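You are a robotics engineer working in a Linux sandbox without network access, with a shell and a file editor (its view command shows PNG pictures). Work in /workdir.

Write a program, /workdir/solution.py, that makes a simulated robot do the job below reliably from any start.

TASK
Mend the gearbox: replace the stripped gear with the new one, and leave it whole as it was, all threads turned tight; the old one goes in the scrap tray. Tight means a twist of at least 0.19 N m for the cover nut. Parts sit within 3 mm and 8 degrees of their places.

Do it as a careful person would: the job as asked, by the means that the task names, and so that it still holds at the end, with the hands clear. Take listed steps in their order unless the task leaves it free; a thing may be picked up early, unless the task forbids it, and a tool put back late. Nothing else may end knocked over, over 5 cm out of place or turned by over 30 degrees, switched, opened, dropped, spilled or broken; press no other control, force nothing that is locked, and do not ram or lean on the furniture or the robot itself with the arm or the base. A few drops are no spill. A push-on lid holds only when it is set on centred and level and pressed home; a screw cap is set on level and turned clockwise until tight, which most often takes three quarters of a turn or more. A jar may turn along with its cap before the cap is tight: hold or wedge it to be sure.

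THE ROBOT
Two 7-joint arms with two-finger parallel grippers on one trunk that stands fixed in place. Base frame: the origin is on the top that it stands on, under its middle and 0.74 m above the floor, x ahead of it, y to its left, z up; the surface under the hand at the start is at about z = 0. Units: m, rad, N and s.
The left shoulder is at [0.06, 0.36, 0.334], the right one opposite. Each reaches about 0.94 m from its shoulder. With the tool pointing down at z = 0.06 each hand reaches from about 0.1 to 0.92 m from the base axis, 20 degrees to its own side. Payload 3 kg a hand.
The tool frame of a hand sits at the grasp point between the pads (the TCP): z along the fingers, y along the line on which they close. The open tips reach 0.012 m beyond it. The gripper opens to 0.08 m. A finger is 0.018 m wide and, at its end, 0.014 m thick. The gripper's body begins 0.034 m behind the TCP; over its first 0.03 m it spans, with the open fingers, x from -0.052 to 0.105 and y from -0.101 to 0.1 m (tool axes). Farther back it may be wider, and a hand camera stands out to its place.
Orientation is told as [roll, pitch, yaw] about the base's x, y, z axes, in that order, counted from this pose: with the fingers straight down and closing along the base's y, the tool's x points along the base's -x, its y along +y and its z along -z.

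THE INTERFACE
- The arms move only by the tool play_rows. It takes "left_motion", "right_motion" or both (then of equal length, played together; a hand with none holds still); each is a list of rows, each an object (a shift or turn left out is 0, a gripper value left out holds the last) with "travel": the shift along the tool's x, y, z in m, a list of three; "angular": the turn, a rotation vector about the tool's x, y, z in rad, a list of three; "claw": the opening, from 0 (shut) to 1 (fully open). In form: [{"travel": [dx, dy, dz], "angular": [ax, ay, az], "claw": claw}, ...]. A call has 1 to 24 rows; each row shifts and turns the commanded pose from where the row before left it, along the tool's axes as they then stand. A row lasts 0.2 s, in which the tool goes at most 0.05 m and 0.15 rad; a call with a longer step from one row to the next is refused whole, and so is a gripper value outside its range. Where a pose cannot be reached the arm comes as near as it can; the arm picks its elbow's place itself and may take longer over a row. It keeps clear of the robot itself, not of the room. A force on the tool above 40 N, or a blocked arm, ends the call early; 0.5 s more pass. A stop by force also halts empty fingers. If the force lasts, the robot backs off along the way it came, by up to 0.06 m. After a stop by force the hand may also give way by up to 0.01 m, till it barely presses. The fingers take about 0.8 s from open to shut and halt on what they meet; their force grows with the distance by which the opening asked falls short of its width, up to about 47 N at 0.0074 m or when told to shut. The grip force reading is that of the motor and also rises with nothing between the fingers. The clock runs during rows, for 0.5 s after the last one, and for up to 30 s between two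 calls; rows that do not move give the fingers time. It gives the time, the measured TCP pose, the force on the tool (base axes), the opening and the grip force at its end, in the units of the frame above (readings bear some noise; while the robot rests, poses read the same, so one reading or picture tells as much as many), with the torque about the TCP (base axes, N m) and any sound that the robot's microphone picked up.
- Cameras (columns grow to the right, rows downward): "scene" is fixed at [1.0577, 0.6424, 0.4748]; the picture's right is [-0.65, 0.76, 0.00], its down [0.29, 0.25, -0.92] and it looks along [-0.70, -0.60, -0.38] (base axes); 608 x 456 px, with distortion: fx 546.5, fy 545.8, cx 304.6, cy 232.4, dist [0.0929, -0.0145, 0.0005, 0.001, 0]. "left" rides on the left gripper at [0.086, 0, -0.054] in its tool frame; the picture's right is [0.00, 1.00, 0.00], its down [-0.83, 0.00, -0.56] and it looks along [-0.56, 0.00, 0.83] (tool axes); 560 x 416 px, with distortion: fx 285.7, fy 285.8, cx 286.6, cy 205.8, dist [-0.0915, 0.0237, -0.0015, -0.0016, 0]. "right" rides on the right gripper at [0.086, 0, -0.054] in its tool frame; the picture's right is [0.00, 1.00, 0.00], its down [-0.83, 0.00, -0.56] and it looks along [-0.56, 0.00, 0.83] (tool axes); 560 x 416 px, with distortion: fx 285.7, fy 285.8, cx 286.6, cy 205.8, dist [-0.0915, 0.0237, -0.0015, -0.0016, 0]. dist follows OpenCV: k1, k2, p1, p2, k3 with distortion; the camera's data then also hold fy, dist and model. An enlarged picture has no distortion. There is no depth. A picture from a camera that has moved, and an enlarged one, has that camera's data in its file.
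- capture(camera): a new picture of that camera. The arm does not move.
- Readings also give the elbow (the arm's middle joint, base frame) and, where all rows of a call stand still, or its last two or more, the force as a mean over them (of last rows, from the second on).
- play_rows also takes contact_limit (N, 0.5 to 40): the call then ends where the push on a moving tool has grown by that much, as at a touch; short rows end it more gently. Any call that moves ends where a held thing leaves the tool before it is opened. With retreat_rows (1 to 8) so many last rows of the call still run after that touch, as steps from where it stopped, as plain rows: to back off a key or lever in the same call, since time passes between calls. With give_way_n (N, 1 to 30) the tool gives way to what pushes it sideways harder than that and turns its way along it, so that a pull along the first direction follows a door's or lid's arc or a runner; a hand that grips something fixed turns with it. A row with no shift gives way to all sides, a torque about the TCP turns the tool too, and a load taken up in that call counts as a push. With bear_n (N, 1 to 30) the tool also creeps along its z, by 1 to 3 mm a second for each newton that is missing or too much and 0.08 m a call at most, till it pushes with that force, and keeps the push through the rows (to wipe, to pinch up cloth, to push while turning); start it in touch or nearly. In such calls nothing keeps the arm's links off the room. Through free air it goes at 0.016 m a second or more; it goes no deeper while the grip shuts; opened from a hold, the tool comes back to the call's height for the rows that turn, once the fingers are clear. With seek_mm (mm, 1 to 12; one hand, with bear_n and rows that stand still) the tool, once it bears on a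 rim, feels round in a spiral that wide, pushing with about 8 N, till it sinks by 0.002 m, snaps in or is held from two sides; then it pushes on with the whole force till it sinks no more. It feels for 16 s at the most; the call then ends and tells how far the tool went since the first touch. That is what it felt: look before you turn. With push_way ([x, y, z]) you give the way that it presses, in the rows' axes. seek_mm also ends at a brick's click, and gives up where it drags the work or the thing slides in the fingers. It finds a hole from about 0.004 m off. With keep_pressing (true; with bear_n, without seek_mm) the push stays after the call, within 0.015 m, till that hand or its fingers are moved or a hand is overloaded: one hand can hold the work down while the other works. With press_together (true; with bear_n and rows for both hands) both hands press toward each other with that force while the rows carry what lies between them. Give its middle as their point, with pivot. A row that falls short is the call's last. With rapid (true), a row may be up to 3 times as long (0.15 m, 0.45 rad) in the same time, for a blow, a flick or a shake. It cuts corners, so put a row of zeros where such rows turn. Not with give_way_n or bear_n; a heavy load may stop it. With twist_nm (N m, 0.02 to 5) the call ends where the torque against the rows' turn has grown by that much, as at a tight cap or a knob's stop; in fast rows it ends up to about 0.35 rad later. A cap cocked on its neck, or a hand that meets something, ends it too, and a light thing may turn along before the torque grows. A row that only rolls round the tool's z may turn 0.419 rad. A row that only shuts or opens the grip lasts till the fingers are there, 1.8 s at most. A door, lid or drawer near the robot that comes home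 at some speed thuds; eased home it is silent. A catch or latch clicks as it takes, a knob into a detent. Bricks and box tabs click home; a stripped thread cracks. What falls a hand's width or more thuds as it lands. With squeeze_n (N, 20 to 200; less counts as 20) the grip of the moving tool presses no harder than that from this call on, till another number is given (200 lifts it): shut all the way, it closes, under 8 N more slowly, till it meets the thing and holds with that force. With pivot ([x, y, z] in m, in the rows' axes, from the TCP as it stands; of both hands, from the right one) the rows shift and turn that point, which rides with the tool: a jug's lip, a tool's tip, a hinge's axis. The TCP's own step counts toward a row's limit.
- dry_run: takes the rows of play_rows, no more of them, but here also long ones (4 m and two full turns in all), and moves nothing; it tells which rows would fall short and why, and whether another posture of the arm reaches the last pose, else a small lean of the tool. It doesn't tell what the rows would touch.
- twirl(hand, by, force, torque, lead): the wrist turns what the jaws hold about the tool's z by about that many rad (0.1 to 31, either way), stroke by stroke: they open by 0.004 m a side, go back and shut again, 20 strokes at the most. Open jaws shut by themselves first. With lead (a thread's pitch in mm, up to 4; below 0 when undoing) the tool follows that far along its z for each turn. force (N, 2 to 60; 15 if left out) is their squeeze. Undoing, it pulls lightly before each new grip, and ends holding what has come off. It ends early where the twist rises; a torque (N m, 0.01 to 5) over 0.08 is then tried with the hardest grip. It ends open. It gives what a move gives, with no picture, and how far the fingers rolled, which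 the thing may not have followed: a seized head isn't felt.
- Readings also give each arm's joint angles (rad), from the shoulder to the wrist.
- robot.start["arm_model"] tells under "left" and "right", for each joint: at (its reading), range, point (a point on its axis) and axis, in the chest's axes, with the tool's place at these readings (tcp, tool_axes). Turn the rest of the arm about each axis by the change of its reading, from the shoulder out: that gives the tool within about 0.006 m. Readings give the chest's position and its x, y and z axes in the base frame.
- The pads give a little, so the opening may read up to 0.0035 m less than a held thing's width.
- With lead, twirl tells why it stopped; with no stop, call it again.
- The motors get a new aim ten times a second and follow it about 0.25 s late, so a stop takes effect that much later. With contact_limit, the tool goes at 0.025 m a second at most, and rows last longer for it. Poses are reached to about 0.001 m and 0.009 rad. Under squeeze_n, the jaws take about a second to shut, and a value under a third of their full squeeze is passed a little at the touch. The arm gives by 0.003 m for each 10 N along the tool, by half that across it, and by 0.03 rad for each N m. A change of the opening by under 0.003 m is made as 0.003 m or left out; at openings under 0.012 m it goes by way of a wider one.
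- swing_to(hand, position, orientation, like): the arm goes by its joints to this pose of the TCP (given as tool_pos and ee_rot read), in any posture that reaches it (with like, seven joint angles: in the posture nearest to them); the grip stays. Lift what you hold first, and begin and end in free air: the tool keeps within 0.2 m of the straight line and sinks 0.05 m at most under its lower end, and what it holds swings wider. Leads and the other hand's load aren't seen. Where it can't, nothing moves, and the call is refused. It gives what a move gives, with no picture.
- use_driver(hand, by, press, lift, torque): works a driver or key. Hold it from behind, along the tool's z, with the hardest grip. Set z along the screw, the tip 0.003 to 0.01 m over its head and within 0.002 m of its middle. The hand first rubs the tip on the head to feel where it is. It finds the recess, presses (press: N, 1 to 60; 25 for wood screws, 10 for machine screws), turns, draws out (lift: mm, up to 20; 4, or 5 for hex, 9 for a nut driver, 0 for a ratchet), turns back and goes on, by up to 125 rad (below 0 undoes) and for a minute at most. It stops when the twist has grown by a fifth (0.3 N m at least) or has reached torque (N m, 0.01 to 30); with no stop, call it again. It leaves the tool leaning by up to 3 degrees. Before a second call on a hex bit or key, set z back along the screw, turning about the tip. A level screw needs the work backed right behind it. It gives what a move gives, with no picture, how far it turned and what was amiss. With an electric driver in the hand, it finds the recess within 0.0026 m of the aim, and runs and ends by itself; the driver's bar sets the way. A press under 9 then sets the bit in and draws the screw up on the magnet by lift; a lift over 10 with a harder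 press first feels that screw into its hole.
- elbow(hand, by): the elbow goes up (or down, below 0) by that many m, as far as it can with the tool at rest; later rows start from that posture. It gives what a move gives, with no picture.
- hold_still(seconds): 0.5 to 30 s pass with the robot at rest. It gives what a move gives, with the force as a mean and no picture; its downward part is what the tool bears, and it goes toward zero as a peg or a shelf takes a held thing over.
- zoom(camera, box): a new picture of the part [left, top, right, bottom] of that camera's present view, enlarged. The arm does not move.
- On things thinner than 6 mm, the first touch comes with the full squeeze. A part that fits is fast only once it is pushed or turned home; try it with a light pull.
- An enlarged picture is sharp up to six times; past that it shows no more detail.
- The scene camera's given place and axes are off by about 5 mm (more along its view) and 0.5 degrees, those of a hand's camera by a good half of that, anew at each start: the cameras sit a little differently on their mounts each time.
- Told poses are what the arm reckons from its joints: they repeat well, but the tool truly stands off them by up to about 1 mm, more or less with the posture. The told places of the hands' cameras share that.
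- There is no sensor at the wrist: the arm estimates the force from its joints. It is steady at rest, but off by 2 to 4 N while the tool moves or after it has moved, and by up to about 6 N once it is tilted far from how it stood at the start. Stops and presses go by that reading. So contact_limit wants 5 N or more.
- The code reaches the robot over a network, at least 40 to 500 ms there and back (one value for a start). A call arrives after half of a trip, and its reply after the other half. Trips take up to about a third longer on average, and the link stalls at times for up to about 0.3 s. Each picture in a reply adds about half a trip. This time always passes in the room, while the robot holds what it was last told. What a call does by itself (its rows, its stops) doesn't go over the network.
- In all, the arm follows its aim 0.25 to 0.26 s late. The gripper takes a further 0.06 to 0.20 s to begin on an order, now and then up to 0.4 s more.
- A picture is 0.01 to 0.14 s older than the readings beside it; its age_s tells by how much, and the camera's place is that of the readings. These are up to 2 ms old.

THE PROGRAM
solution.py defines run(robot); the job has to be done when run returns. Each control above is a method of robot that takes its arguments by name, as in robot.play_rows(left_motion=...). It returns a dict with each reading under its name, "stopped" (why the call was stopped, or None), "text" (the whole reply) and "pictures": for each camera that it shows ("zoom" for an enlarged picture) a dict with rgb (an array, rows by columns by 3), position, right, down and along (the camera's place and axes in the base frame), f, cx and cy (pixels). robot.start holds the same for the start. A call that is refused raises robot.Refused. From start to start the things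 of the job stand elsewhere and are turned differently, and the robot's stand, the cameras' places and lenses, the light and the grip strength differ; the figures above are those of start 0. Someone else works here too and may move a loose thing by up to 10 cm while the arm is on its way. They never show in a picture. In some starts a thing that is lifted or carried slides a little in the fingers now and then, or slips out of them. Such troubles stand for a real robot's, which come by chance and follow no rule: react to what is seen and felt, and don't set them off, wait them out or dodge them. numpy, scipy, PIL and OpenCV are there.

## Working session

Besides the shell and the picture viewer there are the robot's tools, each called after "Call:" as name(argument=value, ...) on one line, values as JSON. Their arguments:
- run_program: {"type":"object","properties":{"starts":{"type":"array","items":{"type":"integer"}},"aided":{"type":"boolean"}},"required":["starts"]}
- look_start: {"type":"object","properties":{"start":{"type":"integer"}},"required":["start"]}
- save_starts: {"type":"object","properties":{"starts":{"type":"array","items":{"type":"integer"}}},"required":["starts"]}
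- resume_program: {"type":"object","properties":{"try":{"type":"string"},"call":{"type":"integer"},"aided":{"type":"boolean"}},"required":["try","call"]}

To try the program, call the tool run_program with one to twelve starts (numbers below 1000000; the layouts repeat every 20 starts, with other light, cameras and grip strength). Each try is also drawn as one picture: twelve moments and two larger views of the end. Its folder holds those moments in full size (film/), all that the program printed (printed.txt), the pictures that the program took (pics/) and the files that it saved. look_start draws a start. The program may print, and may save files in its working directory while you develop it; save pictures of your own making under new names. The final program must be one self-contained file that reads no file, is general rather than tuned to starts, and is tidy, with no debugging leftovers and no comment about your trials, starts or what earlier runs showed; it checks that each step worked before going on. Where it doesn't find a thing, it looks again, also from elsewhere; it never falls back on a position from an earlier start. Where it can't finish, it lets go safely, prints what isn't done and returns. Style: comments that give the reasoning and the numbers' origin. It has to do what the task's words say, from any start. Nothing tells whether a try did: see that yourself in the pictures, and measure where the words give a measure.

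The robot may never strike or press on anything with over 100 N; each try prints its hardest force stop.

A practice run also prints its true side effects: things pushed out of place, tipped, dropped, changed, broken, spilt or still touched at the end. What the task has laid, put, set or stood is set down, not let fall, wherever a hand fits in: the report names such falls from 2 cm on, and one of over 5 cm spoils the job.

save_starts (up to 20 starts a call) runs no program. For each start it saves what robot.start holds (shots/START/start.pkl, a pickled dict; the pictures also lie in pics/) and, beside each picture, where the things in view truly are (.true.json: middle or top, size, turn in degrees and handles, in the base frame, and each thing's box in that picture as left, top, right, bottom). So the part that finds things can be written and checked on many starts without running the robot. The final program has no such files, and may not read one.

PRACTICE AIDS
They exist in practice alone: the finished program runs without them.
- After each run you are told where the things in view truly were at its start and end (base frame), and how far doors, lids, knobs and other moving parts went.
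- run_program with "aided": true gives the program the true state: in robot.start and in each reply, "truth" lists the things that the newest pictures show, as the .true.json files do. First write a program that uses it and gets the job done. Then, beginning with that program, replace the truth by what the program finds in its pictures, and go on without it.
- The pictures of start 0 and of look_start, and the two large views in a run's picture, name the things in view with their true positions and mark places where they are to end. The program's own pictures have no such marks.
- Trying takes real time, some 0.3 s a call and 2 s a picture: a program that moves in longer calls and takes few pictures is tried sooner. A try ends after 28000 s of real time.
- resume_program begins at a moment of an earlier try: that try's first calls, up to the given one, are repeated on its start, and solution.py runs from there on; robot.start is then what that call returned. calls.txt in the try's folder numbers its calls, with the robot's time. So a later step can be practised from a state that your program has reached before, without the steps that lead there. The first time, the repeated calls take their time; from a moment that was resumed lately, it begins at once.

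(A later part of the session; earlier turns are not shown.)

```bash
cd /workdir; cat src/10_geom.py src/20_shapes.py src/40_vision.py
```

```text
import contextlib
import copy
import math

import cv2
import numpy as np
from scipy.optimize import least_squares
from scipy.spatial import KDTree
from scipy.spatial.transform import Rotation

MM = 0.001
UP = np.array([0.0, 0.0, 1.0])
TOOL_DOWN = np.diag([-1.0, 1.0, -1.0])      # the tool's axes at roll = pitch = yaw = 0


# --------------------------------------------------------------------------------------
# Poses: 4 x 4 matrices, in metres
# --------------------------------------------------------------------------------------

def pose(p=(0, 0, 0), R=None):
    T = np.eye(4)
    T[:3, 3] = p
    if R is not None:
        T[:3, :3] = R
    return T


def spin(vector):
    return Rotation.from_rotvec(vector).as_matrix()


def about_z(angle):
    return spin([0, 0, angle])


def turn_vector(R):
    return Rotation.from_matrix(R).as_rotvec()


def inverse(T):
    return pose(-T[:3, :3].T @ T[:3, 3], T[:3, :3].T)


def carry(T, points):
    return np.asarray(points, float) @ T[:3, :3].T + T[:3, 3]


def shifted(T, by):
    return pose(T[:3, 3] + by, T[:3, :3])


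def unit(v):
    return v / np.maximum(np.linalg.norm(v, axis=-1, keepdims=True), 1e-12)


def wrap(angle, period=2 * math.pi):
    return (angle + period / 2) % period - period / 2


def heading(T):
    return math.atan2(T[1, 0], T[0, 0])


def lean(T):
    """Angle between a part's axis and the vertical."""
    return math.acos(min(1.0, max(-1.0, T[2, 2])))


def shortest_turn(a, b):
    """The least rotation that takes the direction a to b."""
    axis = np.cross(a, b)
    if np.linalg.norm(axis) < 1e-9 and a @ b < 0:
        return spin(math.pi * unit(np.cross(a, [0.6, 0.8, 0.0])))
    return spin(unit(axis) * math.atan2(np.linalg.norm(axis), a @ b))


# --------------------------------------------------------------------------------------
# Shapes: every part is a stack of upright prisms. Sizes are in mm.
# --------------------------------------------------------------------------------------

def circle(r, x=0.0, y=0.0):
    a = np.linspace(0, 2 * math.pi, 48, endpoint=False)
    return np.c_[x + r * np.cos(a), y + r * np.sin(a)]


def slab(length, width, corner, x=0.0, y=0.0):
    """Outline of a rectangle with rounded corners."""
    points = []
    for k, (sx, sy) in enumerate([(1, 1), (-1, 1), (-1, -1), (1, -1)]):
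        a = (k + np.linspace(0, 1, 9)) * math.pi / 2
        points.append(np.c_[x + sx * (length / 2 - corner) + corner * np.cos(a),
                            y + sy * (width / 2 - corner) + corner * np.sin(a)])
    return np.vstack(points)


def cog(teeth, profile):
    """Outline of a toothed wheel, one tooth along x. profile: (radius, half width), root to tip."""
    flank = [(r, math.asin(half / r)) for r, half in profile]
    tooth = [(r, -a) for r, a in flank] + flank[::-1]
    return np.array([(r * math.cos(a + 2 * math.pi * k / teeth), r * math.sin(a + 2 * math.pi * k / teeth))
                     for k in range(teeth) for r, a in tooth])


def along_outline(outline, spacing):
    """Evenly spaced points on a closed outline, and its direction at each."""
    sides = np.roll(outline, -1, axis=0) - outline
    lengths = np.linalg.norm(sides, axis=1)
    ends = np.cumsum(lengths)
    count = max(8, round(ends[-1] / spacing))
    s = (np.arange(count) + 0.5) * ends[-1] / count
    k = np.searchsorted(ends, s)
    way = unit(sides[k])
    return outline[k] + way * (s - ends[k] + lengths[k])[:, None], way


class Prism:
    """An outline drawn up from z0 to z1. rims: which of its rims ('t'op, 'b'ottom) and
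    'u'pright flanks show as clean edges; holes: (outline, z) of openings in its faces,
    which one can see into if it is hollow."""
    CELL = 0.25 * MM

    def __init__(self, outline, z0, z1, spacing=2.0, rims="tbu", holes=(), hollow=False):
        self.outline, self.z0, self.z1 = outline * MM, z0 * MM, z1 * MM
        self.rims, self.holes = rims, holes
        self.low, self.high = self.outline.min(0) - MM, self.outline.max(0) + MM
        self.filled = np.zeros(np.ceil((self.high - self.low) / self.CELL).astype(int)[::-1] + 1, np.uint8)
        walls = [outline] + [hole for hole, _ in holes if hollow]
        cv2.fillPoly(self.filled, [np.round((wall * MM - self.low) / self.CELL).astype(np.int32) for wall in walls], 1)
        # An edge point is tested for being hidden from a spot 0.5 mm outside the solid.
        edges = [np.zeros((0, 9))]
        loops = [(outline, z1, 1, 1)] * ("t" in rims) + [(outline, z0, -1, 1)] * ("b" in rims)
        loops += [(hole, z, 1 if z > z0 else -1, 0) for hole, z in holes]
        for loop, z, face, outer in loops:
            p, way = along_outline(loop, spacing if outer else min(spacing, 1.0))
            p, way = np.c_[p, np.full(len(p), z)], np.c_[way, np.zeros(len(p))]
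            clear = np.cross(way, UP) * 0.5 * outer + UP * (0.3 if outer and face < 0 else 0.3 * face)
            edges.append(np.c_[p * MM, way, (p + clear) * MM])
        self.edges = np.vstack(edges)
        self.heights = np.linspace(z0, z1, max(2, round((z1 - z0) / spacing)) + 2)[1:-1] * MM

    def edges_from(self, eye):
        """Rows of point, direction and test spot; the flanks' contours depend on the eye."""
        if "u" not in self.rims:
            return self.edges
        sides = np.roll(self.outline, -1, axis=0) - self.outline
        outward = unit(np.c_[sides[:, 1], -sides[:, 0]])
        facing = ((eye[:2] - self.outline) * outward).sum(1) > 0
        before = np.roll(outward, 1, axis=0)
        convex = before[:, 0] * outward[:, 1] - before[:, 1] * outward[:, 0] > 0
        k = np.nonzero((facing != np.roll(facing, 1)) & convex)[0]
        p = np.c_[np.repeat(self.outline[k], len(self.heights), 0), np.tile(self.heights, len(k))]
        out = np.c_[np.repeat(unit(outward + before)[k], len(self.heights), 0), np.zeros(len(p))]
        return np.vstack([self.edges, np.c_[p, np.tile(UP, (len(p), 1)), p + out * 0.5 * MM]])

    def hides(self, spots, eye):
        """Which of the sight lines from the spots to the eye pass through the prism."""
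        ray = eye - spots
        ray[np.abs(ray) < 1e-9] = 1e-9
        a, b = (np.r_[self.low, self.z0] - spots) / ray, (np.r_[self.high, self.z1] - spots) / ray
        enter, leave = np.maximum(np.minimum(a, b).max(1), 0), np.minimum(np.maximum(a, b).min(1), 1)
        hidden = np.zeros(len(spots), bool)
        k = np.nonzero(enter < leave)[0]
        t = enter[k, None] + (leave - enter)[k, None] * np.linspace(0.02, 0.98, 14)
        cells = np.round((spots[k, None, :2] + t[..., None] * ray[k, None, :2] - self.low) / self.CELL).astype(int)
        hidden[k] = self.filled[cells[..., 1], cells[..., 0]].any(1)
        return hidden


class Body:
    """A shape (a list of prisms) at a pose."""

    def __init__(self, shape, T):
        self.shape, self.T = shape, T

    def hides(self, spots, eye):
        back = inverse(self.T)
        spots, eye = carry(back, spots), carry(back, eye)
        return np.any([prism.hides(spots, eye) for prism in self.shape], axis=0)


# --------------------------------------------------------------------------------------
# Seeing: the edges of a shape are drawn onto the edges in the pictures
# --------------------------------------------------------------------------------------

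# The hand camera in the tool frame as the maker gives it (columns: right, down, along).
MOUNT = pose([0.086, 0, -0.054], np.array([[0, 1, 0], [-0.8269, 0, -0.5623], [-0.5623, 0, 0.8269]]).T)
MOUNT[:3, :3] = spin(turn_vector(MOUNT[:3, :3]))


class View:
    """A picture freed of distortion. T is the camera's pose in the base frame."""

    def __init__(self, picture):
        self.T = pose(picture["position"], spin(turn_vector(
            np.array([picture["right"], picture["down"], picture["along"]]).T)))
        self.f = np.array([picture["f"], picture.get("fy", picture["f"])])
        self.centre = np.array([picture["cx"], picture["cy"]])
        self.tool = self.T @ inverse(MOUNT)
        self.masks = []                         # the hand, which only hides things
        self.cast = np.ones(3)                  # how the camera renders grey
        rgb = np.ascontiguousarray(picture["rgb"])
        valid = (rgb.max(2) > 0).astype(np.uint8) * 255           # an enlargement may have a black margin
        valid = cv2.morphologyEx(valid, cv2.MORPH_CLOSE, np.ones((1, 151), np.uint8)) \
            & cv2.morphologyEx(valid, cv2.MORPH_CLOSE, np.ones((151, 1), np.uint8))
        if picture.get("dist") is not None:
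            K = np.array([[self.f[0], 0, self.centre[0]], [0, self.f[1], self.centre[1]], [0, 0, 1]])
            maps = cv2.initUndistortRectifyMap(K, np.array(picture["dist"], float), None, K,
                                               rgb.shape[1::-1], cv2.CV_32FC1)
            rgb, valid = cv2.remap(rgb, *maps, cv2.INTER_CUBIC), cv2.remap(valid, *maps, cv2.INTER_LINEAR)
        self.take(rgb, valid)

    def take(self, rgb, valid):
        self.rgb, self.size = rgb, np.array(rgb.shape[1::-1])
        self.valid = cv2.erode(valid, np.ones((7, 7), np.uint8), borderValue=0) == 255
        # The square root evens out the contrast between lit parts and those in the hand's shadow.
        self.tone = cv2.GaussianBlur(np.sqrt(rgb.astype(np.float32) + 6), (0, 0), 0.9)

    def shrunk(self, by):
        """The same view with fewer pixels."""
        small, size = copy.copy(self), np.round(self.size * min(by, 1)).astype(int)
        small.f, small.centre = self.f * size / self.size, (self.centre + 0.5) * size / self.size - 0.5
        small.take(*(cv2.resize(image, tuple(size), interpolation=cv2.INTER_AREA)
                     for image in (self.rgb, self.valid.astype(np.uint8) * 255)))
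        return small

    def colours(self):
        return cv2.GaussianBlur(self.rgb, (0, 0), 1) / self.cast

    def pixel(self, points):
        q = carry(inverse(self.T), points)
        return q[..., :2] / np.maximum(q[..., 2:], 1e-3) * self.f + self.centre

    def scale(self, point):
        """Pixels to the metre at a point."""
        return self.f[0] / max(carry(inverse(self.T), point)[2], 0.02)

    def at_height(self, point, z):
        """Where the sight line through a point meets the height z."""
        ray = point - self.T[:3, 3]
        return self.T[:3, 3] + ray * (z - self.T[2, 3]) / min(ray[2], -1e-3)

    def shows(self, points, bodies=()):
        """Which points lie in the picture, hidden neither by the hand nor by these bodies."""
        k = np.round(np.clip(self.pixel(points), 0, self.size - 1)).astype(int)
        seen = self.valid[k[:, 1], k[:, 0]] & (carry(inverse(self.T), points)[:, 2] > 0.02)
        for body in [*bodies, *self.masks]:
            k = np.nonzero(seen)[0]
            seen[k] = ~body.hides(points[k], self.T[:3, 3])
        return seen

    def sample(self, image, points, bodies=()):
        """The image's pixels at those of the points that the view shows."""
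        column, row = np.round(self.pixel(points[self.shows(points, bodies)])).astype(int).T
        return image[row, column]

    def edges(self, body, others=()):
        """The edge points of a body that this view can see, and their directions (base frame)."""
        eye = carry(inverse(body.T), self.T[:3, 3])
        rows = np.vstack([prism.edges_from(eye) for prism in body.shape])
        rows = rows[self.shows(carry(body.T, rows[:, 6:]), [body, *others])]
        return carry(body.T, rows[:, :3]), rows[:, 3:6] @ body.T[:3, :3].T

    def across(self, points, ways):
        """Pixels of edge points, and the directions across the edges there."""
        px = self.pixel(points)
        way = unit(self.pixel(points + ways * 1e-4) - px)
        return px, np.c_[-way[:, 1], way[:, 0]]

    def nearest_edges(self, px, normals, reach):
        """For each pixel: how far along its normal the likeliest edge lies, and how clear that is (0 to 1)."""
        steps = np.arange(-math.ceil(reach) - 2, math.ceil(reach) + 2.1, 0.5)
        line = px[:, None] + steps[:, None] * normals[:, None]
        side = np.c_[normals[:, 1], -normals[:, 0]][:, None]
        a, b, c = (cv2.remap(self.tone, (line + k * side).astype(np.float32), None, cv2.INTER_LINEAR,
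                             borderMode=cv2.BORDER_REPLICATE) for k in (-1, 0, 1))
        profile = (a + b + c) / 3
        slope = np.linalg.norm(profile[:, 2:] - profile[:, :-2], axis=2)
        slant = np.linalg.norm(c - a, axis=2)[:, 1:-1] / 2          # an edge that runs another way
        left, middle, right = slope[:, :-2], slope[:, 1:-1], slope[:, 2:]
        steps = steps[2:-2]
        # Grain alone gives slopes of about 0.1 in these units.
        clear = middle ** 2 / (middle ** 2 + 0.25 ** 2) * (middle > 1.3 * slant[:, 1:-1])
        merit = clear * middle ** 0.3 * np.exp(-(steps / reach) ** 2) * ((middle >= left) & (middle > right))
        k, rows = merit.argmax(1), np.arange(len(px))
        low, peak, high = left[rows, k], middle[rows, k], right[rows, k]
        offset = steps[k] + 0.25 * np.clip((high - low) / np.maximum(2 * peak - low - high, 1e-6), -1, 1)
        return offset, clear[rows, k] * (merit[rows, k] > 0)


FREE = np.eye(6)                    # shifts along x, y, z, then turns about them
FLAT = FREE[:, [0, 1, 5]]           # a thing that stands on a level surface of known height
LEVEL = FREE[:, [0, 1, 2, 5]]
SPIN = FREE[:, [5]]


def pixel_rates(view, points, normals):
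    """Pixels along each normal for a metre's shift of its point (base axes)."""
    q = carry(inverse(view.T), points)
    n = normals * view.f
    return np.c_[n, -(n * q[:, :2]).sum(1) / q[:, 2]] / q[:, 2:] @ view.T[:3, :3].T


def twisted(T, step):
    return pose(T[:3, 3] + step[:3], spin(step[3:]) @ T[:3, :3])


def edge_gaps(view, points, ways, reach):
    """Pixels and normals of edge points, their gaps (px) to the edges seen within reach (m),
    and weights that drop the strays."""
    px, normals = view.across(points, ways)
    reach = min(max(reach * view.scale(points.mean(0)), 1.5), 30)
    gap, clear = view.nearest_edges(px, normals, reach)
    return px, normals, gap, clear / (1 + (gap / (0.45 * reach)) ** 2) ** 2


def agreement(view, points, ways):
    """Per edge point: whether the picture has an edge within 0.35 mm (1 px at least), from 0 to 1."""
    near = max(0.35 * MM * view.scale(points.mean(0)), 1.0)
    gap, clear = view.nearest_edges(*view.across(points, ways), 2 * near)
    return clear * np.exp(-0.5 * (gap / near) ** 2)


def match(views, body, others=()):
    """The share of the body's visible edges that the pictures bear out, in the direction where it is
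    least: some straight line in the room mustn't pass for a part. A true pose gives 0.6 to 0.85,
    a wrong one seldom over 0.4; a body that is nearly all hidden gives little."""
    borne_out, expected = np.zeros((2, 2)), 1e-6 * np.eye(2)
    for view in views:
        points, ways = view.edges(body, others)
        if len(points):
            normals = view.across(points, ways)[1]
            borne_out += normals.T @ (normals * agreement(view, points, ways)[:, None])
            expected += normals.T @ normals
    visible = np.trace(expected) / sum(len(prism.edges) for prism in body.shape)
    return float(np.linalg.eigvals(np.linalg.solve(expected, borne_out)).real.min() * min(visible / 0.2, 1))


def fit(views, body, freedom=FREE, reach=2 * MM, others=()):
    """Moves the body, within its freedom, till its edges lie on those in the views.
    The search narrows from reach to half a millimetre. Returns the match."""
    for width in np.geomspace(reach, 0.5 * MM, 4):
        seen = [(v, carry(inverse(body.T), p), w @ body.T[:3, :3])
                for v in views for p, w in [v.edges(body, others)] if len(p) > 8]
        for _ in range(3 if seen else 0):
            # A weak pull towards no change (1 px for 3 mm or 0.1 rad) tames what the edges leave open.
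            H, g = np.diag([1 / (3 * MM)] * 3 + [10] * 3) ** 2, np.zeros(6)
            for view, own, ways in seen:
                points = carry(body.T, own)
                _, normals, gap, weight = edge_gaps(view, points, ways @ body.T[:3, :3].T, width)
                rate = pixel_rates(view, points, normals)
                J = np.c_[rate, np.cross(points - body.T[:3, 3], rate)]
                H, g = H + J.T @ (J * weight[:, None]), g + J.T @ (gap * weight)
            body.T = twisted(body.T, freedom @ np.linalg.solve(freedom.T @ H @ freedom, freedom.T @ g))
    return match(views, body, others)


def refine(views, part, T, freedom, reach, others, shakes=16):
    """The part's best match near T, and its pose. Teeth and lobes are tried in four phases,
    and a fit that is not clearly right is shaken, since it may have caught on the wrong edges."""
    best, dice = (-1.0, T), np.random.default_rng(0)
    phases = 4 if part.teeth else 1
    for k in range(phases + shakes):
        start = T
        if k >= phases:
            if best[0] > 0.66:
                break
            shake = freedom @ freedom.T @ dice.normal(0, [reach] * 3 + [1.5 * reach / part.radius] * 3)
            start = twisted(best[1], shake - np.r_[np.cross(shake[3:], best[1][:3, :3] @ part.middle), 0, 0, 0])
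        body = Body(part.shape, start @ pose(R=about_z(k % 4 * math.pi / 2 / part.teeth if part.teeth else 0.0)))
        score = fit(views, body, freedom, reach, others)
        if score > best[0]:
            best = score, body.T
    return best


def calibrate(views, poses, body):
    """The camera's true mount, from views of one body that stands level at a known height.
    poses are the body's poses as fitted in each view alone. Sets the views' and the body's pose."""
    height, x = body.T[2, 3], np.r_[np.zeros(6), body.T[:2, 3], heading(body.T)]
    for reach in (1.0 * MM, 0.7 * MM, 0.5 * MM):
        sightings = []
        for view, T in zip(views, poses):
            points, ways = view.edges(Body(body.shape, T))
            px, normals, gap, weight = edge_gaps(view, points, ways, reach)
            # The points of a view share the error of the arm's pose, so together they count as six of 0.2 mm.
            weight = np.sqrt(6 * weight / (weight.sum() + 1)) / (0.2 * MM * view.scale(T[:3, 3]))
            sightings.append((view, carry(inverse(T), points), px + gap[:, None] * normals, normals, weight))

        def misfit(x):
            body.T = pose([x[6], x[7], height], about_z(x[8]))
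            for view in views:
                view.T = view.tool @ twisted(MOUNT, x[:6])
            gaps = [((view.pixel(carry(body.T, own)) - px) * normals).sum(1) * weight
                    for view, own, px, normals, weight in sightings]
            return np.concatenate(gaps + [x[:3] / (3 * MM), x[3:6] / 0.005])    # how far mounts are said to be off

        x = least_squares(misfit, x, x_scale=MM).x
        misfit(x)
        poses = [body.T] * len(views)
    return twisted(MOUNT, x[:6])
```

```bash
cd /workdir; cat src/45_find.py; cat dev/hook.py; cat dev/lg.py; cat dev/build.sh; ls runs | tail -8
```

```text
# --------------------------------------------------------------------------------------
# Finding: colour says where to look, the edges say whether the part is there
# --------------------------------------------------------------------------------------

CELL = 3 * MM
BENCH = np.stack(np.meshgrid(np.arange(0.05, 1.0, CELL), np.arange(-0.14, 0.55, CELL), indexing="ij"), -1)


def likeness(rgb, colour):
    """How near each pixel comes to a colour, from 0 to 1. Strong colours vary more than grey does,
    and the hue of a dark pixel is mostly grain and stray light."""
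    total = (rgb + 1.0).sum(-1)
    spread = (0.035 + 0.25 * np.linalg.norm(colour - GREY)) ** 2 + (5 / total) ** 2
    return np.exp(-(((rgb + 1.0) / total[..., None] - colour) ** 2).sum(-1) / spread)


def on_bench(view, image, height, others):
    """An image laid out on the level BENCH grid at that height; 0 where the view doesn't show the grid."""
    points = np.dstack([BENCH, np.full(BENCH.shape[:2], height)])
    laid = cv2.remap(image.astype(np.float32), view.pixel(points).astype(np.float32), None, cv2.INTER_LINEAR)
    return laid * view.shows(points.reshape(-1, 3), others).reshape(laid.shape)


def colour_spots(view, part, height, others, count):
    """The places at that height that stand out most in the part's colour."""
    found = on_bench(view, likeness(view.colours(), part.colour), height, others)
    size = min(part.radius, 0.05) / CELL
    peaks = cv2.GaussianBlur(found, (0, 0), 0.5 * size) - cv2.GaussianBlur(found, (0, 0), 1.5 * size)
    spots = []
    while len(spots) < count and peaks.max() > 0.02:
        best = BENCH.reshape(-1, 2)[peaks.argmax()]
        spots.append(np.r_[best, height])
        peaks[np.linalg.norm(BENCH - best, axis=2) < 1.3 * size * CELL] = 0
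    return spots


def edge_ways(view, blur):
    """Per pixel, the doubled angle of the edges within about blur (px), as a vector of length 0 to 1.
    Clutter of all directions cancels out in it, and a row of teeth looks the same in any phase."""
    slope = (cv2.Sobel(view.tone, cv2.CV_32F, 1, 0) + 1j * cv2.Sobel(view.tone, cv2.CV_32F, 0, 1)) / 8
    ways = (slope ** 2).sum(2) / ((np.abs(slope) ** 2).sum(2) + 0.2 ** 2) * view.valid
    return cv2.GaussianBlur(np.dstack([ways.real, ways.imag]).astype(np.float32), (0, 0), blur)


def slide(view, ways, body, span, others):
    """Shifts the body, level and by up to span, to where its edges run like the picture's.
    Returns how well they do there."""
    points, directions = view.edges(body, others)
    if len(points) < 20:
        return 0.0
    normals = view.across(points, directions)[1]
    steps = np.linspace(-span, span, 2 * math.ceil(min(span / MM, 14)) + 1)
    shifts = np.stack(np.meshgrid(steps, steps, 0.0), -1).reshape(-1, 3)
    q = (carry(inverse(view.T), points) + (shifts @ view.T[:3, :3])[:, None]).astype(np.float32)
    px = q[..., :2] / q[..., 2:] * view.f.astype(np.float32) + view.centre.astype(np.float32)
    merit = (cv2.remap(ways, px, None, cv2.INTER_LINEAR).view(np.complex64)[..., 0]
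             @ (normals[:, 0] - 1j * normals[:, 1]) ** 2).real
    body.T = shifted(body.T, shifts[merit.argmax()])
    return merit.max() / (len(points) + 0.25 * sum(len(prism.edges) for prism in body.shape))


def has_colour(view, part, T):
    """Whether the picture has enough of the part's colour where the part would be at T."""
    within = np.zeros(view.valid.shape, np.uint8)
    cv2.fillConvexPoly(within, cv2.convexHull(view.pixel(carry(T, part.corners)).clip(-2000, 2000).astype(np.int32)), 1)
    alike = likeness(view.colours()[(within > 0) & view.valid], part.colour) > 0.3
    return alike.sum() > part.coloured * len(alike)


def find(view, part, spot, floor, others, rests=None):
    """Tries every way in which the part may rest on that floor near the spot.
    Returns the best match and its pose."""
    # The ways are tried in steps, so the larger the part, the coarser the picture has to be.
    grain = 0.4 * MM + part.radius / 100
    coarse = view.shrunk(1 / (view.scale(spot) * grain))
    ways, tries = edge_ways(coarse, 1.5 * grain * coarse.scale(spot)), []
    for R in part.rests if rests is None else rests:
        height = floor - ((part.corners - part.middle) @ R.T)[:, 2].min()
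        body = Body(part.shape, pose(view.at_height(spot, height) - R @ part.middle, R))
        tries.append((slide(coarse, ways, body, 0.45 * part.radius + 6 * MM, others), body))
    # What is hidden changes as a body slides, so the best ones slide once more.
    tries = [(slide(coarse, ways, body, 0.15 * part.radius, others), body)
             for _, body in sorted(tries, key=lambda t: -t[0])[:12]]
    found = [refine([coarse], part, body.T, FREE, 4 * grain, others, shakes=0)
             for _, body in sorted(tries, key=lambda t: -t[0])[:6]]
    found = [refine([view], part, T, FREE, 2 * MM, others, shakes=0) for _, T in sorted(found, key=lambda f: -f[0])[:3]]
    score, T = refine([view], part, max(found, key=lambda f: f[0])[1], FREE, 2 * MM, others)
    in_sight = view.shows(carry(T, part.corners), others).mean()
    return score * min(in_sight / 0.6, 1) * has_colour(view, part, T), T


def tooth_phase(views, shape, T, others):
    """The match and pose of a pinion that stands at T and is turned by an unknown angle."""
    tries = []
    for angle in np.linspace(0, 2 * math.pi / PINION_TEETH, 6, endpoint=False):
        body = Body(shape, T @ pose(R=about_z(angle)))
        tries.append((fit(views, body, SPIN, 1.2 * MM, others), body.T))
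    return max(tries, key=lambda t: t[0])




# ======== development only: log every call and reply ========
import pickle as _pk, time as _time, sys as _sys, traceback as _tb
_run = run
def _line(name, kw, r):
    side = 'right' if 'right_motion' in kw else 'left'
    rows = kw.get(side + '_motion')
    opts = {k: v for k, v in kw.items() if not k.endswith('_motion')}
    if 'clock' not in r: return '%s %s' % (name, opts)
    return '%s %s %s| t %.0f p %s r %s F %s Tz %s w %s q7 %s %s' % (name.replace('play_rows', 'rows'), len(rows) if rows else '', ''.join('%s=%s ' % (k[:5], v) for k, v in opts.items()), r['clock'], '%.1f %.1f %.1f' % tuple(np.array(r[side+'_tool_pos']) / MM), '%.3f %.3f %.3f' % tuple(r[side+'_ee_rot']), '%.0f %.0f %.0f' % tuple(r[side+'_force']), r[side+'_wrist_torque'][2], r[side+'_gripper_width'], r[side+'_joint angles'][6],
        ' '.join(l for l in r['text'].split('\n') if not l.startswith(('clock', 'left_', 'right_', 'chest', 'truth', 'left joints', 'right joints')))[:200])
def _strip(r):
    r = dict(r); r['pictures'] = {k: {**v, 'rgb': cv2.imencode('.png', v['rgb'])[1].tobytes()} for k, v in r.get('pictures', {}).items()}; return r
def _unstrip(r):
    r = dict(r); r['pictures'] = {k: {**v, 'rgb': cv2.imdecode(np.frombuffer(v['rgb'], np.uint8), 1)} for k, v in r['pictures'].items()}; return r
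def _records(path):
    out = []
    with open(path, 'rb') as f:
        while True:
            try: out.append(_pk.load(f))
            except EOFError: return out
class _Log:
    def __init__(s, robot, past=()):
        s.r, s.n, s.past = robot, 0, list(past)
        s.Refused = robot.Refused
        s.start = _unstrip(s.past[0][2]) if s.past else robot.start
        s.f = open('log.pkl', 'wb'); s.t = open('log.txt', 'w', buffering=1)
        _pk.dump(('start', {}, _strip(s.start)), s.f)
    def __getattr__(s, name):
        def call(**kw):
            s.n += 1
            if s.n < len(s.past):
                assert s.past[s.n][0] == name, (s.n, name, s.past[s.n][0]); r = _unstrip(s.past[s.n][2])
            else: r = getattr(s.r, name)(**kw)
            _pk.dump((name, kw, _strip(r)), s.f); s.f.flush()
            s.t.write('%d [%s] %s\n' % (s.n, '>'.join(f.name for f in _tb.extract_stack()[:-1] if f.name in vars(Job))[-28:], _line(name, kw, r)))
            return r
        return call
def _watch(log, name):
    f = globals()[name]
    def g(*a, **k):
        out = f(*a, **k); caller = _sys._getframe(1).f_code.co_name
        if caller != 'find':
            part = a[1]; T = out[1]; v = a[0][0] if isinstance(a[0], list) else a[0]
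            rel = inverse(v.tool) @ T
            log.t.write('      %s<%s %s %.2f at %s head %.1f lean %.1f | in tool %s\n' % (name, caller, getattr(part, 'name', ''), out[0], np.round(T[:3, 3] / MM, 2), math.degrees(heading(T)), math.degrees(lean(T)), np.round(rel[:3, 3] / MM, 2)))
            if _SHOW: _SHOW(log.n, name, caller, a, out)
        return out
    globals()[name] = g
_SHOW = None
_PAST = None
def run(robot):
    np.set_printoptions(suppress=True)
    log = _Log(robot, _records(_PAST[0])[:_PAST[1] + 1] if _PAST else ())
    for name in ('refine', 'find', 'tooth_phase'): _watch(log, name)
    c = calibrate
    def cal(*a):
        m = c(*a); d = inverse(MOUNT) @ m; log.t.write('      mount %s %s\n' % (np.round(d[:3, 3] / MM, 2), np.round(turn_vector(d[:3, :3]), 4))); return m
    globals()['calibrate'] = cal
    t = _time.process_time()
    try: _run(log)
    finally: print('calls', log.n, 'cpu %.0f' % (_time.process_time() - t))
import json, glob, os, sys, pickle, time
for p in sorted(glob.glob('/workdir/src/*.py')): exec(compile(open(p).read(),p,'exec'))
np.set_printoptions(precision=4,suppress=True,linewidth=200)
def records(run):
    out=[]
    with open(glob.glob(f'/workdir/runs/{run}*/log.pkl')[0],'rb') as f:
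        while True:
            try: out.append(pickle.load(f))
            except EOFError: return out
def reading(L,n):
    while 'clock' not in L[n][2] or L[n][0]=='play_rows' and 'left_tool_pos' not in L[n][2]: n-=1
    return L[n][2]
def view(L,n,mount=None,cam=None):
    pics=L[n][2]['pictures']; d=dict(pics[cam] if cam else list(pics.values())[0]); d['rgb']=cv2.imdecode(np.frombuffer(d['rgb'],np.uint8),1)
    v=View(d); r=reading(L,n); v.name=str(n)
    if cam!='scene':
        v.told=v.T
        v.tool=pose(r['left_tool_pos'],v.tool[:3,:3]); v.T=v.tool@(MOUNT if mount is None else mount)
        v.masks=[Body(hand_shape(r['left_gripper_width']),v.tool@HAND_AXES)]
    return v
def overlay(v,bodies=(),s=1,others=(),text=''):
    im=cv2.resize(v.rgb[:,:,::-1],None,fx=s,fy=s,interpolation=cv2.INTER_CUBIC).copy()
    for b in bodies:
        p,w=v.edges(b,[o for o in [*bodies,*others] if o is not b])
        if not len(p): continue
        a=agreement(v,p,w)
        for (x,y),q in zip((v.pixel(p)+0.5)*s-0.5,a): cv2.circle(im,(int(x*16),int(y*16)),14,(0,255,0) if q>0.4 else (255,0,255),-1,cv2.LINE_AA,4)
    cv2.putText(im,getattr(v,'name','')+' '+text,(3,14),0,0.5,(0,255,255))
    return im
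def sheet(ims,cols,out='/workdir/pics/b.png'):
    h=max(i.shape[0] for i in ims);w=max(i.shape[1] for i in ims)
    W=np.zeros((h*((len(ims)+cols-1)//cols),w*cols,3),np.uint8)
    for k,i in enumerate(ims): W[(k//cols)*h:(k//cols)*h+i.shape[0],(k%cols)*w:(k%cols)*w+i.shape[1]]=i
    cv2.imwrite(out,W)
def show(T): return '%s head %.2f lean %.1f'%(np.round(T[:3,3]/MM,2),math.degrees(heading(T)),math.degrees(lean(T)))
if __name__=='__main__':
    L=records(sys.argv[1]); sheet([overlay(view(L,int(n))) for n in sys.argv[3:]],int(sys.argv[2]))
#!/bin/bash
# build.sh [dev [past_log call]]
cd /workdir; cat src/*.py > solution.py
if [ "$1" = dev ]; then cat dev/hook.py >> solution.py; fi
if [ -n "$2" ]; then echo "_PAST = ('$2', $3)" >> solution.py; fi
python3 -m py_compile solution.py && rm -rf __pycache__ && wc -l solution.py
009_start0
010_start0
011_start0
011_start1
012_start0
012_start13
012_start2
012_start5
```

```bash
cd /workdir; tail -75 runs/012_start2/log.txt | cut -c1-230; echo ------; tail -45 runs/012_start13/log.txt | cut -c1-230
```

```text
370 [bring>screw_on>tighten] rows 4 | t 825 p 516.4 113.3 122.5 r 0.000 0.002 0.026 F -0 -0 -2 Tz -0.09 w 0.0245 q7 0.503 
371 [bring>screw_on>tighten] hold_still  secon=2 | t 828 p 516.4 113.3 122.5 r 0.000 0.002 0.028 F -1 -0 -2 Tz -0.11 w 0.0245 q7 0.503 
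372 [bring>screw_on>tighten] rows 1 | t 829 p 516.4 113.3 122.5 r 0.000 0.002 0.028 F -0 -0 -2 Tz -0.08 w 0.0335 q7 0.503 
373 [bring>screw_on>tighten] hold_still  secon=2 | t 832 p 516.4 113.3 122.5 r 0.000 0.002 0.028 F -0 -0 -2 Tz -0.08 w 0.0335 q7 0.503 
374 [bring>screw_on>tighten] rows 1 squee=200 | t 833 p 516.4 113.3 122.5 r 0.000 0.002 0.026 F -0 -0 -2 Tz -0.08 w 0.0245 q7 0.503 
375 [bring>screw_on>tighten] rows 6 | t 835 p 516.1 113.2 122.5 r 0.000 0.004 -0.272 F -0 -1 -1 Tz -0.22 w 0.0245 q7 0.223 
376 [bring>screw_on>tighten] hold_still  secon=2 | t 838 p 516.1 113.2 122.5 r 0.000 0.002 -0.271 F -0 -1 -1 Tz -0.23 w 0.0245 q7 0.223 
377 [bring>screw_on>tighten] rows 1 | t 839 p 516.1 113.2 122.5 r 0.000 0.002 -0.271 F -0 -1 -1 Tz -0.2 w 0.0335 q7 0.223 
378 [bring>screw_on>tighten] hold_still  secon=2 | t 842 p 516.1 113.2 122.5 r 0.000 0.002 -0.271 F -0 -1 -1 Tz -0.19 w 0.0335 q7 0.223 
379 [bring>screw_on>tighten] rows 1 squee=200 | t 843 p 516.1 113.2 122.5 r 0.000 0.002 -0.271 F -0 -1 -1 Tz -0.2 w 0.0245 q7 0.223 
380 [bring>screw_on] rows 1 | t 845 p 516.1 113.2 122.5 r 0.000 0.002 -0.271 F -0 -1 -1 Tz -0.2 w 0.0335 q7 0.223 
381 [bring>screw_on] rows 5 | t 846 p 516.5 113.5 122.4 r 0.005 0.000 1.386 F -0 0 -1 Tz -0.17 w 0.0335 q7 1.792 
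382 [bring>screw_on] rows 1 squee=200 | t 848 p 515.9 113.5 122.4 r 0.003 0.000 1.386 F -3 1 -0 Tz -0.11 w 0.0242 q7 1.791 
383 [bring>screw_on] rows 24 twist=0.2 | t 853 p 516.1 113.3 122.2 r 0.000 0.000 -0.037 F 1 2 -1 Tz -0.48 w 0.0244 q7 0.454 stopped in row 19 (left hand): the torque grew by the amount asked; the commanded pose is now the measured
384 [bring>screw_on] rows 3 | t 855 p 516.1 113.3 122.2 r 0.000 0.000 -0.031 F 0 1 -0 Tz -0.34 w 0.0244 q7 0.459 
385 [bring>screw_on>tighten] rows 2 | t 856 p 516.2 113.3 122.2 r 0.000 0.000 -0.122 F 1 0 -0 Tz 0.15 w 0.0244 q7 0.374 
386 [bring>screw_on>tighten] hold_still  secon=2 | t 859 p 516.2 113.3 122.2 r 0.000 0.000 -0.129 F 0 0 -0 Tz -0.1 w 0.0244 q7 0.367 
387 [bring>screw_on>tighten] rows 1 | t 860 p 516.2 113.3 122.1 r 0.000 0.000 -0.129 F 1 1 -0 Tz -0.33 w 0.0334 q7 0.367 
388 [bring>screw_on>tighten] hold_still  secon=2 | t 863 p 516.2 113.2 122.1 r 0.000 0.000 -0.129 F 1 0 -0 Tz -0.33 w 0.0334 q7 0.367 
389 [bring>screw_on>tighten] rows 1 squee=200 | t 864 p 516.2 113.3 122.1 r 0.000 0.000 -0.131 F 1 1 -0 Tz -0.4 w 0.0244 q7 0.367 
390 [bring>screw_on>tighten] rows 4 | t 865 p 516.4 113.2 122.1 r 0.000 0.000 -0.325 F -0 0 1 Tz 0.08 w 0.0245 q7 0.183 
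391 [bring>screw_on>tighten] hold_still  secon=2 | t 868 p 516.4 113.2 122.1 r 0.000 0.000 -0.332 F 0 0 1 Tz -0.28 w 0.0245 q7 0.176 
392 [bring>screw_on>tighten] rows 1 | t 870 p 516.4 113.1 122.1 r 0.000 0.000 -0.332 F -0 1 1 Tz -0.24 w 0.0335 q7 0.176 
393 [bring>screw_on>tighten] hold_still  secon=2 | t 873 p 516.4 113.1 122.1 r 0.000 0.000 -0.332 F -0 1 1 Tz -0.23 w 0.0335 q7 0.176 
394 [bring>screw_on>tighten] rows 1 squee=200 | t 874 p 516.4 113.1 122.1 r 0.000 0.000 -0.332 F -0 0 1 Tz -0.2 w 0.0245 q7 0.176 
395 [bring>screw_on>tighten] rows 6 | t 876 p 516.2 113.1 122.1 r 0.000 -0.002 -0.620 F 1 -0 1 Tz 0.24 w 0.0244 q7 -0.094 
396 [bring>screw_on>tighten] hold_still  secon=2 | t 879 p 516.2 113.1 122.0 r 0.000 -0.002 -0.628 F -0 1 1 Tz -0.29 w 0.0244 q7 -0.105 
397 [bring>screw_on>tighten] rows 1 | t 880 p 516.2 113.1 122.0 r 0.000 -0.002 -0.630 F 0 0 0 Tz -0.19 w 0.0334 q7 -0.105 
398 [bring>screw_on>tighten] hold_still  secon=2 | t 883 p 516.2 113.1 122.0 r 0.000 -0.002 -0.630 F 1 1 0 Tz -0.19 w 0.0334 q7 -0.105 
399 [bring>screw_on>tighten] rows 1 squee=200 | t 884 p 516.2 113.1 122.0 r 0.000 -0.002 -0.628 F -0 -0 0 Tz -0.3 w 0.0244 q7 -0.105 
400 [bring>screw_on] rows 1 | t 886 p 516.2 113.1 122.0 r 0.000 -0.001 -0.630 F 0 -0 0 Tz -0.21 w 0.0334 q7 -0.105 
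401 [bring>screw_on] rows 5 | t 887 p 516.7 113.2 121.8 r -0.003 0.000 1.358 F -1 -0 -2 Tz -0.21 w 0.0334 q7 1.777 
402 [bring>screw_on] rows 1 squee=200 | t 888 p 516.2 113.4 121.9 r -0.002 0.000 1.354 F -2 -0 -0 Tz -0.09 w 0.0244 q7 1.775 
403 [bring>screw_on] rows 24 twist=0.2 | t 890 p 516.1 113.3 121.9 r -0.002 0.000 1.349 F 2 -1 -1 Tz -0.37 w 0.0242 q7 1.77 stopped in row 2 (left hand): the torque grew by the amount asked; the commanded pose is now the measured 
404 [bring>screw_on] rows 3 | t 891 p 516.1 113.3 121.9 r 0.000 0.000 1.356 F 0 -1 -0 Tz -0.08 w 0.0244 q7 1.777 
405 [bring>screw_on>tighten] rows 2 | t 892 p 516.2 113.3 121.9 r -0.002 0.000 1.264 F 0 1 0 Tz -0.02 w 0.0245 q7 1.689 
406 [bring>screw_on>tighten] hold_still  secon=2 | t 895 p 516.2 113.4 121.9 r -0.002 0.000 1.259 F 2 0 1 Tz -0.13 w 0.0245 q7 1.684 
407 [bring>screw_on>tighten] rows 1 | t 896 p 516.2 113.4 121.8 r -0.002 0.000 1.259 F 1 1 0 Tz -0.29 w 0.0335 q7 1.684 
408 [bring>screw_on>tighten] hold_still  secon=2 | t 899 p 516.2 113.4 121.8 r -0.002 0.000 1.259 F 1 1 1 Tz -0.3 w 0.0335 q7 1.684 
409 [bring>screw_on>tighten] rows 1 squee=200 | t 900 p 516.2 113.4 121.8 r -0.002 0.000 1.259 F 0 1 1 Tz -0.36 w 0.0245 q7 1.684 
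410 [bring>screw_on>tighten] rows 4 | t 902 p 516.4 113.6 121.8 r -0.002 0.000 1.065 F 0 -2 -0 Tz -0.08 w 0.0248 q7 1.501 
411 [bring>screw_on>tighten] hold_still  secon=2 | t 904 p 516.4 113.6 121.8 r -0.002 0.000 1.059 F -0 -2 -0 Tz -0.25 w 0.0248 q7 1.496 
412 [bring>screw_on>tighten] rows 1 | t 906 p 516.4 113.6 121.8 r -0.002 0.000 1.059 F -1 -1 -0 Tz -0.34 w 0.0337 q7 1.496 
413 [bring>screw_on>tighten] hold_still  secon=2 | t 908 p 516.4 113.6 121.8 r -0.002 0.000 1.059 F -0 -1 -0 Tz -0.34 w 0.0337 q7 1.496 
414 [bring>screw_on>tighten] rows 1 squee=200 | t 910 p 516.4 113.6 121.8 r -0.002 0.000 1.058 F -2 -0 2 Tz -0.38 w 0.0248 q7 1.496 
415 [bring>screw_on>tighten] rows 6 | t 912 p 516.5 113.5 121.8 r -0.002 0.000 0.761 F 1 1 0 Tz 0.06 w 0.0243 q7 1.215 
416 [bring>screw_on>tighten] hold_still  secon=2 | t 914 p 516.5 113.5 121.7 r -0.002 0.000 0.754 F -2 1 2 Tz -0.2 w 0.0243 q7 1.208 
417 [bring>screw_on>tighten] rows 1 | t 916 p 516.4 113.5 121.7 r -0.002 0.000 0.754 F 0 0 -1 Tz -0.16 w 0.0343 q7 1.208 
418 [bring>screw_on>tighten] hold_still  secon=2 | t 918 p 516.5 113.5 121.7 r -0.002 0.000 0.754 F 0 0 -1 Tz -0.16 w 0.0343 q7 1.208 
419 [bring>screw_on>tighten] rows 1 squee=200 | t 920 p 516.5 113.5 121.7 r -0.002 0.000 0.752 F 3 -0 -1 Tz -0.21 w 0.0243 q7 1.206 
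420 [bring>screw_on] rows 1 | t 921 p 516.5 113.5 121.7 r 0.000 0.000 0.752 F -0 2 -1 Tz -0.21 w 0.0343 q7 1.206 
421 [bring>screw_on] rows 2 | t 922 p 516.3 113.4 121.6 r 0.000 0.001 1.438 F -0 2 -1 Tz -0.27 w 0.0343 q7 1.854 
422 [bring>screw_on] rows 1 squee=200 | t 923 p 516.1 113.3 121.6 r 0.000 0.000 1.431 F -0 1 -1 Tz -0.29 w 0.0244 q7 1.85 
423 [bring>screw_on] rows 24 twist=0.2 | t 924 p 516.1 113.0 121.6 r 0.000 0.000 1.421 F 1 -3 0 Tz -0.52 w 0.0244 q7 1.84 stopped in row 2 (left hand): the torque grew by the amount asked; the commanded pose is now the measured on
424 [bring>screw_on] rows 3 | t 926 p 516.1 113.0 121.6 r 0.000 0.000 1.428 F 1 -3 1 Tz -0.37 w 0.0244 q7 1.845 
425 [bring>screw_on>tighten] rows 2 | t 927 p 516.1 113.2 121.6 r -0.002 0.002 1.339 F 2 -1 -1 Tz 0.15 w 0.0244 q7 1.761 
426 [bring>screw_on>tighten] hold_still  secon=2 | t 930 p 516.1 113.3 121.5 r -0.002 0.002 1.328 F 2 -2 -1 Tz -0.16 w 0.0242 q7 1.751 
427 [bring>screw_on>tighten] rows 1 | t 931 p 516.1 113.2 121.5 r -0.002 0.002 1.328 F -1 -1 -2 Tz -0.27 w 0.0342 q7 1.751 
428 [bring>screw_on>tighten] hold_still  secon=2 | t 934 p 516.1 113.2 121.5 r -0.002 0.002 1.328 F -1 -1 -2 Tz -0.27 w 0.0342 q7 1.751 
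429 [bring>screw_on>tighten] rows 1 squee=200 | t 935 p 516.1 113.2 121.4 r -0.002 0.002 1.328 F -2 -0 1 Tz -0.27 w 0.0242 q7 1.752 
430 [bring>screw_on>tighten] rows 4 | t 936 p 516.2 113.3 121.5 r -0.002 0.002 1.138 F 0 0 0 Tz -0.25 w 0.0245 q7 1.571 
431 [bring>screw_on>tighten] hold_still  secon=2 | t 939 p 516.2 113.3 121.4 r -0.002 0.002 1.129 F 1 -0 -0 Tz -0.38 w 0.0245 q7 1.564 
432 [bring>screw_on>tighten] rows 1 | t 940 p 516.2 113.3 121.4 r -0.002 0.002 1.129 F -1 0 -1 Tz -0.42 w 0.0335 q7 1.564 
433 [bring>screw_on>tighten] hold_still  secon=2 | t 943 p 516.2 113.3 121.4 r -0.002 0.002 1.129 F -1 0 -1 Tz -0.42 w 0.0335 q7 1.564 
434 [bring>screw_on>tighten] rows 1 squee=200 | t 944 p 516.2 113.3 121.4 r -0.002 0.002 1.129 F -4 1 1 Tz -0.41 w 0.0245 q7 1.562 
435 [bring>screw_on>tighten] rows 6 | t 946 p 516.2 113.3 121.4 r -0.002 0.002 0.836 F -1 0 1 Tz 0.09 w 0.0245 q7 1.288 
436 [bring>screw_on>tighten] hold_still  secon=2 | t 949 p 516.2 113.3 121.4 r -0.002 0.000 0.829 F 2 -0 -1 Tz -0.12 w 0.0245 q7 1.281 
437 [bring>screw_on>tighten] rows 1 | t 950 p 516.1 113.2 121.4 r -0.002 0.002 0.829 F -0 -0 -1 Tz -0.19 w 0.0335 q7 1.281 
438 [bring>screw_on>tighten] hold_still  secon=2 | t 953 p 516.2 113.3 121.4 r -0.002 0.002 0.829 F -0 -0 -1 Tz -0.18 w 0.0335 q7 1.281 
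439 [bring>screw_on>tighten] rows 1 squee=200 | t 954 p 516.2 113.3 121.4 r -0.002 0.002 0.829 F -2 1 -1 Tz -0.21 w 0.0245 q7 1.281 
440 [bring>screw_on] rows 1 | t 956 p 516.2 113.3 121.4 r -0.002 0.000 0.829 F -0 0 -1 Tz -0.18 w 0.0335 q7 1.281 
441 [bring>screw_on] rows 2 | t 957 p 516.3 113.3 121.4 r -0.002 0.002 1.435 F 0 1 -0 Tz -0.37 w 0.0335 q7 1.852 
442 [bring>screw_on] rows 1 squee=200 | t 959 p 516.0 113.2 121.4 r -0.002 0.001 1.427 F 1 1 1 Tz -0.46 w 0.0251 q7 1.847 
443 [withdraw] rows 1 | t 960 p 516.1 113.2 121.2 r -0.002 0.001 1.427 F 1 0 0 Tz -0.37 w 0.0351 q7 1.845 
444 [withdraw] rows 7 | t 962 p 515.8 113.4 279.9 r 0.000 0.001 1.427 F -1 0 -1 Tz -0.19 w 0.0351 q7 1.927 
------
128 [bring>park>set_down] rows 12 conta=6 | t 348 p 590.0 -44.5 32.4 r 0.000 0.000 -1.686 F -0 0 3 Tz 0.31 w 0.0251 q7 -0.833 
129 [bring>park>set_down] rows 12 conta=6 | t 349 p 590.3 -44.5 29.6 r 0.000 0.000 -1.686 F -1 0 4 Tz 0.22 w 0.0251 q7 -0.831 stopped in row 5 (left hand): the force on the tool changed by as much as was asked; the commanded pose 
130 [bring>park>set_down] rows 3 | t 351 p 590.3 -44.4 29.6 r 0.000 0.000 -1.686 F -1 0 3 Tz 0.22 w 0.0251 q7 -0.831 
131 [bring>park>set_down>let_go] rows 1 | t 352 p 590.3 -44.4 29.5 r 0.000 0.000 -1.686 F -1 0 3 Tz 0.22 w 0.0412 q7 -0.831 
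132 [bring>park>set_down>let_go] rows 5 | t 354 p 589.3 -44.1 74.4 r 0.000 0.000 -1.686 F -2 -0 1 Tz 0.05 w 0.0412 q7 -0.845 
133 [bring>park>set_down>see] zoom {'camera': 'left', 'box': [215, 188, 356, 293]}
      refine<see second nut 0.66 at [589.87 -42.69  13.02] head -53.6 lean 0.6 | in tool [ 1.3   0.36 61.39]
134 [bring>take>approach] rows 21 | t 359 p 636.7 113.4 160.7 r -0.002 0.000 -0.011 F -2 0 4 Tz 0.22 w 0.0382 q7 0.408 
135 [bring>take>approach>see] zoom {'camera': 'left', 'box': [52, 4, 511, 345]}
      refine<see cover 0.45 at [641.43 113.69  96.  ] head 0.1 lean 0.0 | in tool [-4.7   0.32 64.7 ]
136 [proach>find_gearbox>look_out] rows 7 | t 362 p 602.4 128.8 260.2 r 0.003 -0.002 -0.401 F -1 -0 3 Tz 0.08 w 0.0796 q7 0.023 
137 [proach>find_gearbox>look_out] capture {'camera': 'left'}
      find<find_gearbox gearbox 0.67 at [641.11 113.7   11.14] head 0.3 lean 0.3 | in tool [-41.27  -0.21 249.11]
138 [bring>take>approach] rows 7 | t 369 p 637.9 113.8 161.4 r -0.002 0.003 0.002 F -1 1 2 Tz 0.07 w 0.0375 q7 0.421 
139 [bring>take>approach>see] zoom {'camera': 'left', 'box': [55, 6, 510, 344]}
      refine<see cover 0.45 at [641.4  113.73  96.  ] head 0.1 lean 0.0 | in tool [-3.69 -0.1  65.39]
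140 [proach>find_gearbox>look_out] rows 7 | t 373 p 603.6 129.1 260.5 r 0.003 -0.002 -0.402 F 1 -0 1 Tz -0.21 w 0.0798 q7 0.024 
141 [proach>find_gearbox>look_out] capture {'camera': 'left'}
      find<find_gearbox gearbox 0.69 at [641.13 114.    11.29] head 0.1 lean 0.3 | in tool [-40.37  -0.68 249.23]
142 [bring>take>approach] rows 7 | t 380 p 637.0 114.3 161.0 r 0.000 -0.005 0.007 F -1 -0 2 Tz 0.13 w 0.0384 q7 0.435 
143 [bring>take>approach>see] zoom {'camera': 'left', 'box': [56, 8, 510, 344]}
      refine<see cover 0.41 at [641.41 113.65  96.  ] head 0.1 lean 0.0 | in tool [-4.09 -0.75 65.02]
144 [proach>find_gearbox>look_out] rows 7 | t 383 p 604.2 129.4 259.7 r 0.002 0.000 -0.401 F -1 -0 2 Tz 0.01 w 0.0798 q7 0.023 
145 [proach>find_gearbox>look_out] capture {'camera': 'left'}
      find<find_gearbox gearbox 0.70 at [641.28 113.98  11.38] head 0.2 lean 0.1 | in tool [-40.52  -0.52 248.27]
146 [bring>take>approach] rows 7 | t 391 p 637.2 114.0 161.2 r 0.002 0.004 0.005 F -2 -0 1 Tz 0.18 w 0.0377 q7 0.436 
147 [bring>take>approach>see] zoom {'camera': 'left', 'box': [57, 9, 509, 345]}
      refine<see cover 0.44 at [641.48 113.55  96.  ] head 0.1 lean 0.0 | in tool [-4.51 -0.72 65.18]
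148 [proach>find_gearbox>look_out] rows 7 | t 394 p 604.2 130.0 259.4 r 0.002 0.000 -0.403 F 1 0 2 Tz 0.07 w 0.08 q7 0.021 
149 [proach>find_gearbox>look_out] capture {'camera': 'left'}
      find<find_gearbox gearbox 0.68 at [641.03 113.77  11.03] head 0.1 lean 0.1 | in tool [-40.54  -1.07 248.32]
150 [bring>take>approach] rows 7 | t 401 p 637.4 113.4 161.5 r 0.004 0.002 0.006 F -0 -1 3 Tz 0.16 w 0.038 q7 0.44 
151 [bring>take>approach>see] zoom {'camera': 'left', 'box': [57, 7, 511, 344]}
      refine<see cover 0.40 at [641.76 113.66  96.  ] head 0.1 lean 0.0 | in tool [-4.5  -0.04 65.49]
152 [proach>find_gearbox>look_out] rows 7 | t 404 p 604.4 129.8 259.8 r -0.002 0.001 -0.399 F -0 1 1 Tz 0.06 w 0.0796 q7 0.023 
153 [proach>find_gearbox>look_out] capture {'camera': 'left'}
      find<find_gearbox gearbox 0.69 at [641.09 113.75  11.19] head 0.1 lean 0.1 | in tool [-40.53  -0.57 248.53]
154 [bring>take>approach] rows 7 | t 412 p 637.0 113.1 161.0 r -0.003 0.000 0.000 F -1 -1 3 Tz 0.19 w 0.0375 q7 0.433 
155 [bring>take>approach>see] zoom {'camera': 'left', 'box': [58, 8, 511, 345]}
      refine<see cover 0.41 at [641.84 113.5   96.  ] head 0.1 lean 0.0 | in tool [-4.86  0.59 65.  ]
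156 [proach>find_gearbox>look_out] rows 7 | t 415 p 604.9 129.3 260.1 r 0.002 -0.002 -0.403 F -0 1 2 Tz -0.04 w 0.08 q7 0.024 
157 [proach>find_gearbox>look_out] capture {'camera': 'left'}
      find<find_gearbox gearbox 0.70 at [641.33 113.75  11.19] head 0.2 lean 0.1 | in tool [-39.3   -0.72 248.96]
158 [withdraw] rows 1 | t 421 p 604.4 129.6 259.7 r 0.002 -0.002 -0.403 F 0 -0 1 Tz 0.0 w 0.08 q7 0.024 
159 [withdraw] rows 3 | t 422 p 603.7 129.9 280.0 r 0.002 -0.002 -0.401 F -0 0 0 Tz -0.03 w 0.08 q7 0.021 
```

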